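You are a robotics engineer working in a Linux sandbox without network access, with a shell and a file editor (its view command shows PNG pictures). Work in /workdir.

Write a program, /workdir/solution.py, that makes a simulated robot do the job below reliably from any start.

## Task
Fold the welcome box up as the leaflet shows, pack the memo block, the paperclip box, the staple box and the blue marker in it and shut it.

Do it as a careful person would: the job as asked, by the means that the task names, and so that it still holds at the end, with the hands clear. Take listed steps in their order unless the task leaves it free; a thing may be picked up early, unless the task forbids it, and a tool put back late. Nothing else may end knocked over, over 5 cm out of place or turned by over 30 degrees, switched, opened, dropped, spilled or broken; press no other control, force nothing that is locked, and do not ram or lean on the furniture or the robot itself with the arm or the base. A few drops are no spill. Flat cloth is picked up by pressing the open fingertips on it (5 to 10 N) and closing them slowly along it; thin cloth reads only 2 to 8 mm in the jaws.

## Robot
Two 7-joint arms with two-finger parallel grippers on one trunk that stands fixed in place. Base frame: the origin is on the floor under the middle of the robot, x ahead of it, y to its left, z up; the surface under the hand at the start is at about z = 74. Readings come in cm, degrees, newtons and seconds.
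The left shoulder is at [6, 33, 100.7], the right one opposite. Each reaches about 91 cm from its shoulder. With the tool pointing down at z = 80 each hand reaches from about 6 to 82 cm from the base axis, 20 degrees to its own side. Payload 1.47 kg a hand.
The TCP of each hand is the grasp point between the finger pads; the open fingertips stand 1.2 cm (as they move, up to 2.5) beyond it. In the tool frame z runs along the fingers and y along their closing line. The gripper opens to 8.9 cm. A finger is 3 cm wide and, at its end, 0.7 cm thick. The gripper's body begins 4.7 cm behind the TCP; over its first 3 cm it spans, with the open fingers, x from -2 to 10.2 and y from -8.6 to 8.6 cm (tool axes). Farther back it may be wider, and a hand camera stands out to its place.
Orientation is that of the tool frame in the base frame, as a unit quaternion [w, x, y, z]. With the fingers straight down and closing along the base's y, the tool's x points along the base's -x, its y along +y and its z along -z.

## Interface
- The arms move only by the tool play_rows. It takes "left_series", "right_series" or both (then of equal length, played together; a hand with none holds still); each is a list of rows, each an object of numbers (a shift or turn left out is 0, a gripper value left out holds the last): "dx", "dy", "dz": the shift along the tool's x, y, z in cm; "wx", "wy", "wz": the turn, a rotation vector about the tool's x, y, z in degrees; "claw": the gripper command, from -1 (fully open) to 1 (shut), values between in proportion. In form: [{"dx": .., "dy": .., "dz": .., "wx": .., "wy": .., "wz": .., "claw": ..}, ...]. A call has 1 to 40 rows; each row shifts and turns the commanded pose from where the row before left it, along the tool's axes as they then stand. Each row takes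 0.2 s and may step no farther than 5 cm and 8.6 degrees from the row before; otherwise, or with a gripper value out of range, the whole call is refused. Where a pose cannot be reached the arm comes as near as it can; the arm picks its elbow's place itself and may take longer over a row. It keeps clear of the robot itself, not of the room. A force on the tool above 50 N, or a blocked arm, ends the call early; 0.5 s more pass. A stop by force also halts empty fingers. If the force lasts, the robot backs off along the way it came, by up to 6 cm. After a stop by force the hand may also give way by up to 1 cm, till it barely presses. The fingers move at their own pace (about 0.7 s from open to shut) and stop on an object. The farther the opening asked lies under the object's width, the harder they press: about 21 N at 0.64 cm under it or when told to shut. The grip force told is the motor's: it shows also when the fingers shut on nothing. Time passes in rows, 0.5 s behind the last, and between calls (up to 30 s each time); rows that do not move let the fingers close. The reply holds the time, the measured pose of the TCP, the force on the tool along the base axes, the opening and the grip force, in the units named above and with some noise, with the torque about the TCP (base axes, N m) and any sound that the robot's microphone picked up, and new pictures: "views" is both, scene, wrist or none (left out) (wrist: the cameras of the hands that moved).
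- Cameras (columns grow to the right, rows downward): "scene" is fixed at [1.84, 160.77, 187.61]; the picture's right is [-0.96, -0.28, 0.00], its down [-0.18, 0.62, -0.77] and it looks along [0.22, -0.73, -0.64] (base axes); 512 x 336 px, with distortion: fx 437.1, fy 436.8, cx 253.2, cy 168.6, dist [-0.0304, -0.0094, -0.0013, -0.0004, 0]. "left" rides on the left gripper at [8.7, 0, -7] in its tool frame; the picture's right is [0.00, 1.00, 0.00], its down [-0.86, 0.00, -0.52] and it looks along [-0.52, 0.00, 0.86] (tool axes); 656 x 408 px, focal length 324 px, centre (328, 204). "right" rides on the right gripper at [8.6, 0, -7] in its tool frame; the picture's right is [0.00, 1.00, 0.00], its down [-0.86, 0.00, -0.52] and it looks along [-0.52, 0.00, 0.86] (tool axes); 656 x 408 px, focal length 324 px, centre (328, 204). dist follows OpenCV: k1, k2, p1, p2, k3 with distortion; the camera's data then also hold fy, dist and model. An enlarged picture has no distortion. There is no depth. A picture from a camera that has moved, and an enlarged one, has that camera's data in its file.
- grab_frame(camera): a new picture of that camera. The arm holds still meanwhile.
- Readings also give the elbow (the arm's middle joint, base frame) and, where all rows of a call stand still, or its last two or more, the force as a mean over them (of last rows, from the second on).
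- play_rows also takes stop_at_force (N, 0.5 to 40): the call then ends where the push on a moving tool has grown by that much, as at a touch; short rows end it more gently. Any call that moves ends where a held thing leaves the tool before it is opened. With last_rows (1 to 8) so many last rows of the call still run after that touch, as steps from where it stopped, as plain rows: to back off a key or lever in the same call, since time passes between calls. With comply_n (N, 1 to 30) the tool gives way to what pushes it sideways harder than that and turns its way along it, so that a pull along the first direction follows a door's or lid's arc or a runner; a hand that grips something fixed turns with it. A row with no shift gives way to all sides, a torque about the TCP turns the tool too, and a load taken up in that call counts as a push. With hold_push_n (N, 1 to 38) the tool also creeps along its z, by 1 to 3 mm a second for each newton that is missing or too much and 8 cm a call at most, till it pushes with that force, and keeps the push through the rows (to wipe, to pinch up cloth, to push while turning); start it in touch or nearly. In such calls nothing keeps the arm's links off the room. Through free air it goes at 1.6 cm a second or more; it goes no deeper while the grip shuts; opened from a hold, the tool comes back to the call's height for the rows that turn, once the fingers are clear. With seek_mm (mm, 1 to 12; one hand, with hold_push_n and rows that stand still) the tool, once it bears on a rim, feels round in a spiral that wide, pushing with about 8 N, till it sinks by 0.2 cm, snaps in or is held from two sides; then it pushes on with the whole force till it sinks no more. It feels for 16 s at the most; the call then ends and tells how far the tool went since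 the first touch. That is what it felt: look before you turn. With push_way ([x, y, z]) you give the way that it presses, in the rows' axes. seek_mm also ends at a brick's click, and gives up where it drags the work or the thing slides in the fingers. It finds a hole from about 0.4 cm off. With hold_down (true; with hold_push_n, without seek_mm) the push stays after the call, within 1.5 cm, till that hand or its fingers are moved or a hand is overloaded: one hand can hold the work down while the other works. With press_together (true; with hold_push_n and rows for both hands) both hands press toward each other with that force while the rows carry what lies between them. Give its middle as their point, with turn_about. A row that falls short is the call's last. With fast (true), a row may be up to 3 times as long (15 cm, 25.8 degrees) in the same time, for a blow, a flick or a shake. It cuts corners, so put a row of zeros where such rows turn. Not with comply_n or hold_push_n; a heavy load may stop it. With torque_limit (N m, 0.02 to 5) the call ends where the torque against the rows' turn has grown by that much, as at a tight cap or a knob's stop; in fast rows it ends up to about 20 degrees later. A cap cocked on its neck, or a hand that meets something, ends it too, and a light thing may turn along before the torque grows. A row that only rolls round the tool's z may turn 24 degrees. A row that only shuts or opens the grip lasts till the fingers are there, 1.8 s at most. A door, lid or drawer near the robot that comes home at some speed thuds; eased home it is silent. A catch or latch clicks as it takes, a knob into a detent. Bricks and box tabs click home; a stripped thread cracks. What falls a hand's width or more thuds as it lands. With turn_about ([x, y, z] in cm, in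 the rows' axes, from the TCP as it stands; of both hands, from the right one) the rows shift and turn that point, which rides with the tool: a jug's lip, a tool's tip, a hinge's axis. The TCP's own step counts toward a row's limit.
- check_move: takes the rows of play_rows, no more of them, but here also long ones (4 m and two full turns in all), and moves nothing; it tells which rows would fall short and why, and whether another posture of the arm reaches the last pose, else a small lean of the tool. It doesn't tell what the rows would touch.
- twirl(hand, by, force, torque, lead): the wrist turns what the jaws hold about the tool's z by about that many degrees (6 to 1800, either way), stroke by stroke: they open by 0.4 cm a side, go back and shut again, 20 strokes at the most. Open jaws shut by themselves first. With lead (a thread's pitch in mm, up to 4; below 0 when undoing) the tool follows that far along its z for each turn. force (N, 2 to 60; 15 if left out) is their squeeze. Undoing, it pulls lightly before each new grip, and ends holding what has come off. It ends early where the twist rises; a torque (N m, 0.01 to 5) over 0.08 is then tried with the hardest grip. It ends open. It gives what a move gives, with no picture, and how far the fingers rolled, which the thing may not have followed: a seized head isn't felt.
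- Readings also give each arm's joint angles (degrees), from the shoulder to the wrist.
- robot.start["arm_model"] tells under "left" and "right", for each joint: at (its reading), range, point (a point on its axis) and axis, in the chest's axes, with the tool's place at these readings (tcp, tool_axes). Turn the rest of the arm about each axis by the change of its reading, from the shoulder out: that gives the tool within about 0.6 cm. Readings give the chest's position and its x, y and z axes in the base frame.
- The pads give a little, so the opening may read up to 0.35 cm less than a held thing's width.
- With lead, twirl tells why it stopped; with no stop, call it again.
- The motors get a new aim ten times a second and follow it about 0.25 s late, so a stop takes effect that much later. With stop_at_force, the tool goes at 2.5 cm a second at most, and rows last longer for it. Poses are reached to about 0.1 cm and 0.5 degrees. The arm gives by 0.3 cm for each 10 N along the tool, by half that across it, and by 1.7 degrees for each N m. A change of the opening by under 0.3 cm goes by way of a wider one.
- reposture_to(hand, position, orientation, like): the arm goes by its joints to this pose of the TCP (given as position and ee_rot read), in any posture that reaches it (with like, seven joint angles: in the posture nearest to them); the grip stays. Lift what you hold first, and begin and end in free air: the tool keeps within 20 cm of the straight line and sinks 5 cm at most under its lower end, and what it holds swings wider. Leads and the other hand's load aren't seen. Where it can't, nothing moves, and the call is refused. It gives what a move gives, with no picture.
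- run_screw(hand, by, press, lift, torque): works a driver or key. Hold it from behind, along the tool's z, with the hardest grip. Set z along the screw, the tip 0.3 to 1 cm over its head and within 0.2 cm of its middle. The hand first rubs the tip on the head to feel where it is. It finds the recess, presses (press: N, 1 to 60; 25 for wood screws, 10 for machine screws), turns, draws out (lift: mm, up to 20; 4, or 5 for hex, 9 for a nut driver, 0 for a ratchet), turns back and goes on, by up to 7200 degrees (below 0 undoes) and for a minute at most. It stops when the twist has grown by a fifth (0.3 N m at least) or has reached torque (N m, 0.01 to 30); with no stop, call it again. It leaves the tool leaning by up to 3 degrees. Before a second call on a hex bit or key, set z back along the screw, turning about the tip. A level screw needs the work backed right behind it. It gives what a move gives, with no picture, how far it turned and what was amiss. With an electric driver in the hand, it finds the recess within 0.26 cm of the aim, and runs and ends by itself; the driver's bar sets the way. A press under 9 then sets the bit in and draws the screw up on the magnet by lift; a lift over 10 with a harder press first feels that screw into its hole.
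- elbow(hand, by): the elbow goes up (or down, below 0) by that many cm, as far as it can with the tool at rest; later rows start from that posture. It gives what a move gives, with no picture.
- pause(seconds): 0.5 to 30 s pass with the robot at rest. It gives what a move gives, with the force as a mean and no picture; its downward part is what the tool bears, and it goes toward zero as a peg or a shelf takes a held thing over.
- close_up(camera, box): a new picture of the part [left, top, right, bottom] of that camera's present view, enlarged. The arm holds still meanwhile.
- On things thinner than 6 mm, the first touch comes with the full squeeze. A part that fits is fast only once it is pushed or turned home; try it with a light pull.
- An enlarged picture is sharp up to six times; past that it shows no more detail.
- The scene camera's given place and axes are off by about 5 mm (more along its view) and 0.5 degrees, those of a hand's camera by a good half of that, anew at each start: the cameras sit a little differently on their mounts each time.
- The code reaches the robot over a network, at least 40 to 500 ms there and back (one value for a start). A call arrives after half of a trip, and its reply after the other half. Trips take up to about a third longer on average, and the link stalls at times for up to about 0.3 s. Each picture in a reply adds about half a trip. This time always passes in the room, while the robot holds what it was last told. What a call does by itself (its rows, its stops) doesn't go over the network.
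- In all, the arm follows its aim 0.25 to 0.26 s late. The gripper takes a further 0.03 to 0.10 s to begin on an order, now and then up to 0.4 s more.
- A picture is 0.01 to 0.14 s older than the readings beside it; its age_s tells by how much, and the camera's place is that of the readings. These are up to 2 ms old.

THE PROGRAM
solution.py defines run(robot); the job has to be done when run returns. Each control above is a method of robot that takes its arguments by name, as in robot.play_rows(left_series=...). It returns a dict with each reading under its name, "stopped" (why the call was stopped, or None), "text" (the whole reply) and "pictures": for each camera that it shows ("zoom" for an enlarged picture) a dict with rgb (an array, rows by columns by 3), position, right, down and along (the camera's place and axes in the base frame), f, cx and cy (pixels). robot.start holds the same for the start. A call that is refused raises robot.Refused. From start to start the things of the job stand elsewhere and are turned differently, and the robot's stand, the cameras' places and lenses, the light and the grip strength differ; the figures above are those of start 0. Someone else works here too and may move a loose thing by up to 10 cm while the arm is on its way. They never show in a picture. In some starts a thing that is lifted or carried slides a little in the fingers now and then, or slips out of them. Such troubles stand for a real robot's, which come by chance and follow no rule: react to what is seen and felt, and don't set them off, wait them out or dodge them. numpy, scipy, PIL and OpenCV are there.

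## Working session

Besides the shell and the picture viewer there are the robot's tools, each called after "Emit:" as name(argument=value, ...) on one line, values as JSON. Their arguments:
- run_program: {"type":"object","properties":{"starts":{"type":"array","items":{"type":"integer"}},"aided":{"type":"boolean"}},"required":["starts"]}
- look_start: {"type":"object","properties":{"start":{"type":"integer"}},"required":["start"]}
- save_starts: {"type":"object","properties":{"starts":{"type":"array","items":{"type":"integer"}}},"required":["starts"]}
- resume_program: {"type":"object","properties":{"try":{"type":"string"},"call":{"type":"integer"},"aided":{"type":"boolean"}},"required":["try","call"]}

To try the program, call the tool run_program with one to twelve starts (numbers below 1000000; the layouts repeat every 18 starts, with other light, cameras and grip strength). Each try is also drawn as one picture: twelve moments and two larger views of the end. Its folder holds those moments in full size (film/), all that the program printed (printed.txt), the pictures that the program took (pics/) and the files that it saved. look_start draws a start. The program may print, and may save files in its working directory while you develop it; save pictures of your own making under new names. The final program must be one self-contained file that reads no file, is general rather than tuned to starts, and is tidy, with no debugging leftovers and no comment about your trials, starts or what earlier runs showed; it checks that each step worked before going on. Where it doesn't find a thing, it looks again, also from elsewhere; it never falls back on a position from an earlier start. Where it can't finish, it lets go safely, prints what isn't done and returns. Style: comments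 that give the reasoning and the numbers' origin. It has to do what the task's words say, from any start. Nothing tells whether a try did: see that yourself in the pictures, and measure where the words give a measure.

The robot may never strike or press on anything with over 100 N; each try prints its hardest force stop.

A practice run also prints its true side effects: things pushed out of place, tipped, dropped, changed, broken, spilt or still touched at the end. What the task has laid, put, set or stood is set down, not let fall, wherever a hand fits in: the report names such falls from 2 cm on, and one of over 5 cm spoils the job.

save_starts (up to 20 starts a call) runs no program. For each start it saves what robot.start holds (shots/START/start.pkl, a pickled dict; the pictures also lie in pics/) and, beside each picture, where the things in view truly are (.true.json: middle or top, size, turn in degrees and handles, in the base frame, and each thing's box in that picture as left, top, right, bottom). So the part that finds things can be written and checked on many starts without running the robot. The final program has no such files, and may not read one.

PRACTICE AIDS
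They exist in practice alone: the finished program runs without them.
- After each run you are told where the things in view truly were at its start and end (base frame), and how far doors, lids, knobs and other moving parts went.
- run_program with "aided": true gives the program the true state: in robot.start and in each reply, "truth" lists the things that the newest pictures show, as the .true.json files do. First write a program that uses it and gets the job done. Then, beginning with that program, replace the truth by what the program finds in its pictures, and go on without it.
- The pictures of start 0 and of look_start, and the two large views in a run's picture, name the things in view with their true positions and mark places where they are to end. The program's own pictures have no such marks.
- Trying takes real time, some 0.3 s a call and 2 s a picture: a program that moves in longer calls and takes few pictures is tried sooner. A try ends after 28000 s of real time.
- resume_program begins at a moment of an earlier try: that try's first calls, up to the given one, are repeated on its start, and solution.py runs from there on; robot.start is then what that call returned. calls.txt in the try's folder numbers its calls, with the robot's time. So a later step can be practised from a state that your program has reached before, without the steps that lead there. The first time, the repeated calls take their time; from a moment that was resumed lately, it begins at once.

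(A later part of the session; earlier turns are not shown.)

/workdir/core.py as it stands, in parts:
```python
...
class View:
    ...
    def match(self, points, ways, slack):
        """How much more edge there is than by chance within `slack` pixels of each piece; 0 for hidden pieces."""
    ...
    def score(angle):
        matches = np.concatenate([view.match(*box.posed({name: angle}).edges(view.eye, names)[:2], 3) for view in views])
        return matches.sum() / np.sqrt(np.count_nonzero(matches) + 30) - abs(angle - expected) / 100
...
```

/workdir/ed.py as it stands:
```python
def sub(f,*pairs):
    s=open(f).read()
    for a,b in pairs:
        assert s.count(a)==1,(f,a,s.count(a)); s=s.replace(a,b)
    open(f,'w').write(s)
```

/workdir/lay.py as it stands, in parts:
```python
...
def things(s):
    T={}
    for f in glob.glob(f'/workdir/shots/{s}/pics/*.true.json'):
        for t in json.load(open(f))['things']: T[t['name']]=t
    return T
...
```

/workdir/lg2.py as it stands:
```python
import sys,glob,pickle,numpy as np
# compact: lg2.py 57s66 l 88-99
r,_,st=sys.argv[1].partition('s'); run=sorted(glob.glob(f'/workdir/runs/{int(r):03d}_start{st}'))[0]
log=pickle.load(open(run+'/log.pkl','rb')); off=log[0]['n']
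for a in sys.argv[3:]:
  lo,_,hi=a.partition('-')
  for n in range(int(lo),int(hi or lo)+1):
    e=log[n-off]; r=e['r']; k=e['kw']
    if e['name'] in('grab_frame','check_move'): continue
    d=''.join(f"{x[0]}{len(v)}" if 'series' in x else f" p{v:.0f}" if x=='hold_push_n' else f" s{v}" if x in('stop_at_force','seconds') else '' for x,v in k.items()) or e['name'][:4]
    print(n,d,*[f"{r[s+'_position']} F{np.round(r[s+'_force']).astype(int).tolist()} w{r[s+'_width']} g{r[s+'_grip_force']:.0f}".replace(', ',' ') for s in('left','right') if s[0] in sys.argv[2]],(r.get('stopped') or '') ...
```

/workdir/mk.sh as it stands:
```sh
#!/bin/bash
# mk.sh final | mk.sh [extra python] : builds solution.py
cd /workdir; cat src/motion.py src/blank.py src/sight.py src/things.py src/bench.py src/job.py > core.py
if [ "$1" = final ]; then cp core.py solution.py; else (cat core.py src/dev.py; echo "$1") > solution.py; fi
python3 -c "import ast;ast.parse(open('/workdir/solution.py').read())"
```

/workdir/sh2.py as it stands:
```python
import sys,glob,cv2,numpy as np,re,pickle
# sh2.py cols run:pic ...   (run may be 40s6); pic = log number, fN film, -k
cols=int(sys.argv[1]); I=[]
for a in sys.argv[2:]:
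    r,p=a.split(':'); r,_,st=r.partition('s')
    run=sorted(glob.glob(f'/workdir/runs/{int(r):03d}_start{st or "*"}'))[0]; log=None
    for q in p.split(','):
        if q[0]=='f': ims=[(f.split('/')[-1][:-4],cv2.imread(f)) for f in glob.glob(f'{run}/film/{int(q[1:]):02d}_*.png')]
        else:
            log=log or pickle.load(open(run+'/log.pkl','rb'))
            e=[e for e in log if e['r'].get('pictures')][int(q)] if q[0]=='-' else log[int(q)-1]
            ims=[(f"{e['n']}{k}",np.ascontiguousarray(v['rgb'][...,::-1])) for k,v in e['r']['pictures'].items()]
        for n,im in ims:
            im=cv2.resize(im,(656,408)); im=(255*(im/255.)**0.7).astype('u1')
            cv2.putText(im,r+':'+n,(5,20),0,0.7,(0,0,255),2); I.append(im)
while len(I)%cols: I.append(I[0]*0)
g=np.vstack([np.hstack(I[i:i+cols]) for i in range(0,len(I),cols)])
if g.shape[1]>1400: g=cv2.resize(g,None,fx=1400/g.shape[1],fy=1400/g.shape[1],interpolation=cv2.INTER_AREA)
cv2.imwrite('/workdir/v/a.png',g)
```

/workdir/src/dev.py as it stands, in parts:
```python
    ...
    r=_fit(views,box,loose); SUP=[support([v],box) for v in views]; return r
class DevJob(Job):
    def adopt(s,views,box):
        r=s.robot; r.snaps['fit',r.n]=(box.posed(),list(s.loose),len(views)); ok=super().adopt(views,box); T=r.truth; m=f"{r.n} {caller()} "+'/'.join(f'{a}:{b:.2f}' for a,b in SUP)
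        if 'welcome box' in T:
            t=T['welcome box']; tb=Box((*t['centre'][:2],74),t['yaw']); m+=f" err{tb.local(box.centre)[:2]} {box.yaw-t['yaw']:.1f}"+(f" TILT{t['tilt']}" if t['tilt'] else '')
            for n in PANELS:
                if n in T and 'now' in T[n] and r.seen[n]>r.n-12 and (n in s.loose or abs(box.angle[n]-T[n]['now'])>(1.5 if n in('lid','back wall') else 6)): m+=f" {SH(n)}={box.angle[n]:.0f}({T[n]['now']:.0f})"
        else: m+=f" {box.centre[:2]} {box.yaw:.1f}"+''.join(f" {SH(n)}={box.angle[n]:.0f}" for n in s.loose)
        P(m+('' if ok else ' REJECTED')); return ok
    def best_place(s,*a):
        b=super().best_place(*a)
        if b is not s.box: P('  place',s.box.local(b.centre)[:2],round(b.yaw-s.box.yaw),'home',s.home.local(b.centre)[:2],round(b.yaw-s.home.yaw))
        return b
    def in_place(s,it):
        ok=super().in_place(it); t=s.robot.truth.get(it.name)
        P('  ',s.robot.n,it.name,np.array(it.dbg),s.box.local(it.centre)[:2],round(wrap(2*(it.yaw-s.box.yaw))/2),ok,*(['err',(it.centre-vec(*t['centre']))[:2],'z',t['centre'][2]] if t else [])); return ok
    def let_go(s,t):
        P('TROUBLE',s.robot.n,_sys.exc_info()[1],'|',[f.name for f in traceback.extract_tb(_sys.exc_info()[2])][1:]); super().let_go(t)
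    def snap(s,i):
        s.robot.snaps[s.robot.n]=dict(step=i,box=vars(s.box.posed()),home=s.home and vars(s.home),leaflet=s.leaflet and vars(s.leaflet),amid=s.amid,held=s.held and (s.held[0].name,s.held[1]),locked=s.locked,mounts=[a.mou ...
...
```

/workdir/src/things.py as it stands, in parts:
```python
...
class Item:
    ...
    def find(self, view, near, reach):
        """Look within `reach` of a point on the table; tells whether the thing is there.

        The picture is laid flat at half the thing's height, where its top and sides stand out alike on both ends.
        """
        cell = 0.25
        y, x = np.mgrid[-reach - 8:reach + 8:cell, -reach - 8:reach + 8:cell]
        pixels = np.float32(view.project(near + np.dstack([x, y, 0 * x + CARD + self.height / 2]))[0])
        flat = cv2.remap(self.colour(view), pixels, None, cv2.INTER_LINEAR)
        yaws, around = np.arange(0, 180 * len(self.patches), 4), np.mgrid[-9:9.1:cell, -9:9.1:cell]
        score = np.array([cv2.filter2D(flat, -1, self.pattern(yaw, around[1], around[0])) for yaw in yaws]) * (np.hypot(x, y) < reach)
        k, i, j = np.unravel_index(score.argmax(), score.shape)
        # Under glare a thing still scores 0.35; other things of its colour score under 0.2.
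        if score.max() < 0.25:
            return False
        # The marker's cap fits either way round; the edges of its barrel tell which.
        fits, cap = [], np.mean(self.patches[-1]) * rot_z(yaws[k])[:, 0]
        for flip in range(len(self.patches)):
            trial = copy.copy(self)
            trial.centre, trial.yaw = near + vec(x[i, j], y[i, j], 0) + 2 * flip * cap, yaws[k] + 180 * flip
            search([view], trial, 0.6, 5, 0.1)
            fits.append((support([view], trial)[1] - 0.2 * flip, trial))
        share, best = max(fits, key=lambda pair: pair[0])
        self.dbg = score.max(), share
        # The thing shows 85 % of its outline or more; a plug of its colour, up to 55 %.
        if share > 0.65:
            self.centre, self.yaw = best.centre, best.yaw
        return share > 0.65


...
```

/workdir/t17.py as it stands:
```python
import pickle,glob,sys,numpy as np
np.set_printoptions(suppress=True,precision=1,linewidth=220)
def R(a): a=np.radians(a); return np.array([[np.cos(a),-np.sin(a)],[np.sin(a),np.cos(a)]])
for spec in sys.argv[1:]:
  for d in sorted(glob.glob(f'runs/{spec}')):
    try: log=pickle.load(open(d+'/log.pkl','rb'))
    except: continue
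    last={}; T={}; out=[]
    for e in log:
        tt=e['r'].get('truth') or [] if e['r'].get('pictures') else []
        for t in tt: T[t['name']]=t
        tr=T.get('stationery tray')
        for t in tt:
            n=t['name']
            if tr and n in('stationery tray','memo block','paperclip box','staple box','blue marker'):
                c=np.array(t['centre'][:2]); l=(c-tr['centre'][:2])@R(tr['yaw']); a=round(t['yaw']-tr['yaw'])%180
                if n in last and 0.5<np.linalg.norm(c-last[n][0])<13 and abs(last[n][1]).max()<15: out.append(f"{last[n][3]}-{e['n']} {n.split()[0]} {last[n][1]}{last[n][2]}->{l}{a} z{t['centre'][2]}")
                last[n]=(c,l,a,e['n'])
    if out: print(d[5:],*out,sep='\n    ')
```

Emit:
resume_program(try="057_start61", call=467, aided=true)

```text
start 61: the program ran to its end; ended at 912 s after 29 calls; force stops 0; side effects: none; picture: runs/058_start61/film.png
truly, at the start (base frame, cm): welcome box middle [49.1, 7.3, 74.1], turned 17.0 degrees; memo block middle [44.2, -32.7, 75.3], turned -52.0 degrees; welcome box inside top [49.1, 7.5, 74.3], turned 17.0 degrees; paperclip box middle [41.3, -23.3, 75.4], turned -136.0 degrees; staple box middle [35.8, -28.6, 75.3], turned -143.0 degrees; blue marker middle [50.1, -39.1, 75.3], turned 132.0 degrees; blue marker cap middle [46.6, -42.3, 75.3], turned 133.0 degrees; welcome box left side middle [37.4, 3.9, 74.1], turned to 0.0 degrees (shut 90.0, open 0.0); stationery tray middle [43.9, -32.3, 74.7], turned -140.0 degrees; welcome box back wall middle [45.8, 18.6, 74.1], turned to -0.0 degrees (shut 90.0, open 0.0); welcome box left back ear middle [34.1, 15.1, 74.1], turned to 0.0 degrees (shut 90.0, open 0.0); welcome box front wall middle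 [52.5, -3.9, 74.1], turned to -0.0 degrees (shut 90.0, open 0.0); welcome box right side middle [60.8, 10.8, 74.1], turned to 0.0 degrees (shut 90.0, open 0.0); welcome box left front ear middle [40.8, -7.4, 74.1], turned to -0.0 degrees (shut 90.0, open 0.0); welcome box wall top middle [53.3, -6.7, 74.1], turned to -0.0 degrees (shut 90.0, open 0.0); blue plug middle [58.3, -52.8, 74.6], turned 0.0 degrees
truly, at the end (base frame, cm): welcome box middle [45.9, 19.1, 74.1], turned 7.0 degrees; memo block middle [46.3, 17.6, 75.2], turned -173.0 degrees; welcome box inside top [45.9, 19.3, 74.3], turned 7.0 degrees; paperclip box middle [41.1, 16.6, 75.3], turned -173.0 degrees; staple box middle [51.2, 18.0, 75.2], turned -173.0 degrees; blue marker middle [45.0, 24.1, 75.2], turned -82.0 degrees; blue marker cap middle [49.8, 24.8, 75.2], turned -82.0 degrees; welcome box left back ear middle [38.0, 26.9, 76.7], turned to 91.5 degrees (shut 90.0, open 0.0); welcome box right back ear middle [51.5, 28.7, 76.7], turned to 91.0 degrees (shut 90.0, open 0.0); welcome box back wall middle [44.5, 30.3, 75.6], turned to 35.6 degrees (shut 90.0, open 0.0); welcome box left side middle [36.3, 17.9, 76.7], turned to 90.0 degrees (shut 90.0, open 0.0); welcome box right side middle [55.5, 20.3, 76.7], turned to 90.1 degrees (shut 90.0, open 0.0); welcome box wall top middle [47.0, 10.3, 79.2], turned to 91.9 degrees (shut 90.0, open 0.0); welcome box lid middle [43.3, 39.4, 82.0], turned to -1.0 degrees (shut 90.0, open 0.0); welcome box inner wall middle [47.0, 10.7, 76.7], turned to 87.3 degrees (shut 90.0, open 0.0); welcome box left lid wing middle [34.5, 37.4, 83.9], turned to 97.4 degrees (shut 90.0, open 0.0)
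truly, parts that move: welcome box left side turns from 90 (shut) to 0 (open) degrees: 0 at the start, 0 to 148.7 on the way, 90 at the end; welcome box back wall turns from 90 (shut) to 0 (open) degrees: -0 at the start, -0.1 to 90.5 on the way, 35.6 at the end; welcome box left back ear turns from 90 (shut) to 0 (open) degrees: 0 at the start, -36.6 to 161.5 on the way, 91.5 at the end; welcome box front wall turns from 90 (shut) to 0 (open) degrees: -0 at the start, -0 to 90.6 on the way, 89.5 at the end; welcome box right side turns from 90 (shut) to 0 (open) degrees: 0 at the start, 0 to 155 on the way, 90.1 at the end; welcome box left front ear turns from 90 (shut) to 0 (open) degrees: -0 at the start, -36.6 to 161 on the way, 89.6 at the end; welcome box wall top turns from 90 (shut) to 0 (open) degrees: -0 at the start, -0 to 97 on the way, 91.9 at the end; welcome box right back ear turns from 90 (shut) to 0 (open) degrees: 0 at the start, -59.6 to 160.7 on the way, 91 at the end
done
```

```bash
cd /workdir && cut -c1-150 runs/058_start61/out.txt; python3 lg2.py 58s61 r 392-404; python3 t17.py 058*
```

```text
== 382 pack the four things [0s]
   383 memo block [0.98 0.96] [ 0.1  -1.33] 89 True err [-0.08  0.05] z 75.2
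   384 paperclip box [0.65 0.97] [-5.09 -1.73] 87 True err [0.02 0.1 ] z 75.3
   385 staple box [0.63 0.97] [ 5.06 -1.61] -90 True err [-0.03  0.1 ] z 75.2
   389 blue marker [0.94 0.93] [ -2.13 -60.93] 33 False err [-0.48 -0.45] z 75.3
   394 blue marker [0.9  0.92] [ -1.61 -60.44] 34 False err [-0.03  0.1 ] z 75.3
402 follow<pack<pack_all 639:0.88 err[ 0.03 -0.09] 0.2
   407 blue marker [0.84 0.93] [0.06 5.23] 0 True err [0.34 0.12] z 75.2
== 407 check them [59s]
   408 memo block [0.98 0.99] [ 0.09 -1.24] 90 True err [-0.12  0.19] z 75.2
   409 paperclip box [0.58 0.94] [-5.07 -1.75] 87 True err [0.03 0.04] z 75.3
   410 staple box [0.56 0.96] [ 5.04 -1.52] 88 True err [-0.07  0.14] z 75.2
   411 blue marker [0.83 0.91] [0.06 5.26] 0 True err [0.33 0.14] z 75.2
DONE 411 69
393 r6 [51.71 -41.57 85.08] F[0 0 0] w3.09 g0 
395 r1 [51.89 -41.14 83.23] F[0 0 0] w3.09 g0 
396 r16 s4 [51.95 -41.01 77.85] F[0 0 0] w3.09 g0 stopped in row 16 (right hand): the force on the tool change
397 r9 [50.57 -39.54 78.27] F[0 -1 0] w3.09 g0 
398 r3 s4 [50.69 -39.67 77.14] F[-1 1 0] w3.09 g0 
399 r2 [50.68 -39.66 77.15] F[0 1 0] w1.74 g28 
400 r40 [46.0 19.38 83.86] F[0 -1 0] w1.71 g28 
401 r3 [45.11 24.27 83.51] F[-1 0 -1] w1.71 g28 
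403 r3 [45.5 24.17 79.66] F[0 0 0] w1.71 g28 
404 r19 s3 [45.21 24.14 77.05] F[1 0 0] w1.71 g28 stopped in row 19 (right hand): the force on the tool change
```

Emit:
resume_program(try="057_start61", call=488, aided=true)

```text
start 61: the program ran to its end; ended at 979 s after 48 calls; force stops 0; side effects: none; picture: runs/059_start61/film.png
truly, at the start (base frame, cm): welcome box middle [49.1, 7.3, 74.1], turned 17.0 degrees; memo block middle [44.2, -32.7, 75.3], turned -52.0 degrees; welcome box inside top [49.1, 7.5, 74.3], turned 17.0 degrees; paperclip box middle [41.3, -23.3, 75.4], turned -136.0 degrees; staple box middle [35.8, -28.6, 75.3], turned -143.0 degrees; blue marker middle [50.1, -39.1, 75.3], turned 132.0 degrees; blue marker cap middle [46.6, -42.3, 75.3], turned 133.0 degrees; welcome box left side middle [37.4, 3.9, 74.1], turned to 0.0 degrees (shut 90.0, open 0.0); stationery tray middle [43.9, -32.3, 74.7], turned -140.0 degrees; welcome box back wall middle [45.8, 18.6, 74.1], turned to -0.0 degrees (shut 90.0, open 0.0); welcome box left back ear middle [34.1, 15.1, 74.1], turned to 0.0 degrees (shut 90.0, open 0.0); welcome box front wall middle [52.5, -3.9, 74.1], turned to -0.0 degrees (shut 90.0, open 0.0); welcome box right side middle [60.8, 10.8, 74.1], turned to 0.0 degrees (shut 90.0, open 0.0); welcome box left front ear middle [40.8, -7.4, 74.1], turned to -0.0 degrees (shut 90.0, open 0.0); welcome box wall top middle [53.3, -6.7, 74.1], turned to -0.0 degrees (shut 90.0, open 0.0); blue plug middle [58.3, -52.8, 74.6], turned 0.0 degrees
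truly, at the end (base frame, cm): welcome box middle [45.9, 19.1, 74.1], turned 7.0 degrees; memo block middle [46.3, 17.7, 75.2], turned -173.0 degrees; welcome box inside top [45.9, 19.3, 74.3], turned 7.0 degrees; paperclip box middle [41.1, 16.6, 75.3], turned -173.0 degrees; staple box middle [51.2, 18.0, 75.2], turned -173.0 degrees; blue marker middle [45.2, 24.3, 75.2], turned 97.0 degrees; welcome box left back ear middle [38.0, 26.9, 76.7], turned to 91.5 degrees (shut 90.0, open 0.0); welcome box back wall middle [44.5, 30.3, 75.6], turned to 35.6 degrees (shut 90.0, open 0.0); blue marker cap middle [49.9, 24.9, 75.2], turned 97.0 degrees; welcome box right back ear middle [51.5, 28.7, 76.7], turned to 91.0 degrees (shut 90.0, open 0.0); welcome box left side middle [36.3, 17.9, 76.7], turned to 90.0 degrees (shut 90.0, open 0.0); welcome box right side middle [55.5, 20.3, 76.7], turned to 90.1 degrees (shut 90.0, open 0.0); welcome box lid middle [43.3, 39.4, 82.0], turned to -1.0 degrees (shut 90.0, open 0.0); welcome box wall top middle [47.0, 10.3, 79.2], turned to 91.9 degrees (shut 90.0, open 0.0); welcome box left lid wing middle [34.5, 37.4, 83.9], turned to 97.4 degrees (shut 90.0, open 0.0); welcome box right lid wing middle [52.2, 39.7, 83.8], turned to 99.7 degrees (shut 90.0, open 0.0)
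truly, parts that move: welcome box left side turns from 90 (shut) to 0 (open) degrees: 0 at the start, 0 to 90 on the way, 90 at the end; welcome box back wall turns from 90 (shut) to 0 (open) degrees: -0 at the start, -0 to 35.6 on the way, 35.6 at the end; welcome box left back ear turns from 90 (shut) to 0 (open) degrees: 0 at the start, 0 to 91.5 on the way, 91.5 at the end; welcome box front wall turns from 90 (shut) to 0 (open) degrees: -0 at the start, -0 to 89.5 on the way, 89.5 at the end; welcome box right side turns from 90 (shut) to 0 (open) degrees: 0 at the start, 0 to 90.1 on the way, 90.1 at the end; welcome box left front ear turns from 90 (shut) to 0 (open) degrees: -0 at the start, -0 to -0 on the way, -0 at the end; welcome box wall top turns from 90 (shut) to 0 (open) degrees: -0 at the start, -0 to 91.9 on the way, 91.9 at the end; welcome box inner wall turns from 90 (shut) to 0 (open) degrees: 87.3 at the start, 87.3 to 87.3 on the way, 87.3 at the end
Trouble: the staple box isn't where it was.
done
```

```bash
cd /workdir && cut -c1-150 runs/059_start61/out.txt; python3 lg2.py 59s61 r 412-424; python3 t17.py '059*'; python3 sh2.py 2 59s61:385,390
```

```text
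== 382 pack the four things [0s]
   383 memo block [0.33 0.89] [-0.   -1.37] -90 True err [-0.18 -0.  ] z 75.2
   384 paperclip box [0.73 0.82] [-4.74 -1.78] -88 True err [0.37 0.1 ] z 75.3
   387 staple box [0.28 0.69] [  9.26 -76.44] 74 False err [ 13.57 -73.6 ] z 75.2
TROUBLE 392 the staple box isn't where it was | ['pack_all', 'pack', 'hover_over', 'require']
400 survey 812:0.87/917:0.96 err[ 0.05 -0.16] 0.2
   401 memo block [0.98 0.93] [ 0.31 -1.25] 89 True err [0.13 0.05] z 75.2
   402 paperclip box [0.69 0.93] [-4.93 -1.65] 85 True err [0.18 0.1 ] z 75.3
   403 staple box [0.53 0.96] [ 5.12 -1.51] -90 True err [0.03 0.1 ] z 75.2
   406 blue marker [0.96 0.91] [ -1.64 -61.33] 34 False err [-0.47 -0.4 ] z 75.3
   411 blue marker [0.92 0.96] [ -1.24 -60.93] 33 False err [-0.12  0.05] z 75.3
421 follow<pack<pack_all 645:0.89 err[0.04 0.07] 0.2
   426 blue marker [0.87 0.91] [0.3 5.2] 0 True err [0.38 0.07] z 75.2
== 426 check them [79s]
   427 memo block [0.94 0.98] [ 0.14 -1.41] 89 True err [-0.05  0.1 ] z 75.2
   428 paperclip box [0.58 0.93] [-5.06 -1.91] 87 True err [0.05 0.05] z 75.3
   429 staple box [0.57 0.98] [ 5.04 -1.77] 89 True err [-0.05  0.05] z 75.2
   430 blue marker [0.87 0.88] [0.22 5.18] 0 True err [0.3  0.05] z 75.2
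DONE 430 89
412 r1 [52.56 -41.69 83.12] F[0 0 0] w3.01 g0 
413 r15 s4 [52.43 -41.67 77.26] F[0 0 1] w3.07 g0 
414 r2 [52.44 -41.67 77.27] F[1 -1 0] w2.05 g28 
415 r2 [52.41 -41.67 77.26] F[0 -1 0] w3.1 g0 
416 r10 [51.07 -40.1 78.15] F[0 0 -1] w3.1 g0 
417 r3 s4 [51.11 -40.08 77.12] F[-1 0 2] w3.1 g0 
418 r2 [51.17 -40.15 77.12] F[0 0 3] w1.74 g28 
419 r40 [46.06 19.23 84.2] F[0 0 0] w1.74 g28 
420 r3 [45.22 24.01 83.66] F[1 0 1] w1.74 g28 
422 r3 [45.23 24.44 79.75] F[0 -1 -1] w1.74 g28 
423 r20 s3 [45.3 24.31 77.0] F[1 0 0] w1.74 g28 stopped in row 20 (right hand): the force on the tool change
424 r2 [45.22 24.25 77.03] F[0 0 1] w2.61 g0 
Traceback (most recent call last):
  File "/workdir/sh2.py", line 11, in <module>
    e=[e for e in log if e['r'].get('pictures')][int(q)] if q[0]=='-' else log[int(q)-1]
                                                                           ~~~^^^^^^^^^^
IndexError: list index out of range
```

```bash
cd /workdir && cat > t24.py <<'E'
import glob,re,numpy as np
A=[]
for f in sorted(glob.glob('runs/05*/out.txt')+glob.glob('runs/06*/out.txt')):
    for l in open(f):
        m=re.match(r' +(\d+) (\w+) \w+ \[(.*?)\] .* err \[(.*?)\]',l)
        if m: s=np.array(m[3].split(),float); e=np.linalg.norm(np.array(m[4].split(),float)); A.append((round(s.sum(),2),*s.tolist(),round(e,1),m[2],f[5:-8],m[1]))
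print(len(A))
for a in sorted(A)[:14]: print(*a)
print('big err'); [print(*a) for a in A if a[3]>1.0]
E
python3 t24.py
```

```text
633
0.94 0.27 0.67 74.7 staple 057_start61 598
0.97 0.28 0.69 74.8 staple 059_start61 387
0.97 0.28 0.69 75.0 staple 057_start61 582
1.0 0.26 0.74 5.9 blue 054_start29 427
1.05 0.31 0.74 3.0 blue 056_start29 504
1.07 0.38 0.69 1.9 paperclip 054_start28 392
1.1 0.56 0.54 86.0 blue 054_start31 475
1.18 0.67 0.51 2.6 blue 054_start31 489
1.22 0.25 0.97 0.4 memo 054_start35 378
1.22 0.27 0.95 0.2 memo 053_start15 407
1.22 0.32 0.9 0.1 memo 057_start61 489
1.22 0.33 0.89 0.2 memo 059_start61 383
1.24 0.54 0.7 1.2 paperclip 054_start28 472
1.24 0.55 0.69 1.4 paperclip 055_start30 448
big err
1.07 0.38 0.69 1.9 paperclip 054_start28 392
1.32 0.57 0.75 1.3 paperclip 054_start28 419
1.24 0.54 0.7 1.2 paperclip 054_start28 472
1.0 0.26 0.74 5.9 blue 054_start29 427
1.1 0.56 0.54 86.0 blue 054_start31 475
1.18 0.67 0.51 2.6 blue 054_start31 489
1.24 0.55 0.69 1.4 paperclip 055_start30 448
1.34 0.66 0.68 1.5 paperclip 055_start32 481
1.27 0.29 0.98 2.0 memo 055_start33 404
1.56 0.83 0.73 1.1 blue 056_start20 483
1.29 0.62 0.67 73.9 blue 056_start23 528
1.05 0.31 0.74 3.0 blue 056_start29 504
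1.81 0.87 0.94 1.4 blue 056_start31 456
1.35 0.64 0.71 1.4 memo 057_start61 428
1.63 0.83 0.8 8.7 blue 057_start61 520
0.97 0.28 0.69 75.0 staple 057_start61 582
0.94 0.27 0.67 74.7 staple 057_start61 598
0.97 0.28 0.69 74.8 staple 059_start61 387
```

```bash
cd /workdir && python3 - <<'E'
from ed import *
sub('src/things.py',('''        self.dbg = score.max(), share
        # The thing shows 85 % of its outline or more; a plug of its colour, up to 55 %.
        if share > 0.65:
            self.centre, self.yaw = best.centre, best.yaw
        return share > 0.65
''','''        # Part of the outline may be hidden, or glare may pale the colour; a plug of that colour is weak in both.
        found = share > max(0.65, 1.1 - score.max())
        if found:
            self.centre, self.yaw = best.centre, best.yaw
        return found
'''))
sub('src/dev.py',("np.array(it.dbg),","round(LASTSUP[0],2),"),("class DevJob(Job):","""_sup=support; LASTSUP=[0]
def support(v,t,*a):
    r=_sup(v,t,*a)
    if isinstance(t,Item): LASTSUP[0]=r[1]
    return r
class DevJob(Job):"""))
E
./mk.sh "HOOK=inject({})"; cat g.sh
```

```text
# g.sh RUNGLOB : troubles only
for d in runs/$1*; do echo "== $d"; grep -E 'TROUBLE|REJECTED|GAVE|DONE|   check|short|   !|refused|INJECT|Error' $d/out.txt | sed -E 's/ +/ /g' | sed -E "s/'//g; s/, require\]/]/" | cut -c1-${2:-190} | head -${3:-14}; done
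```

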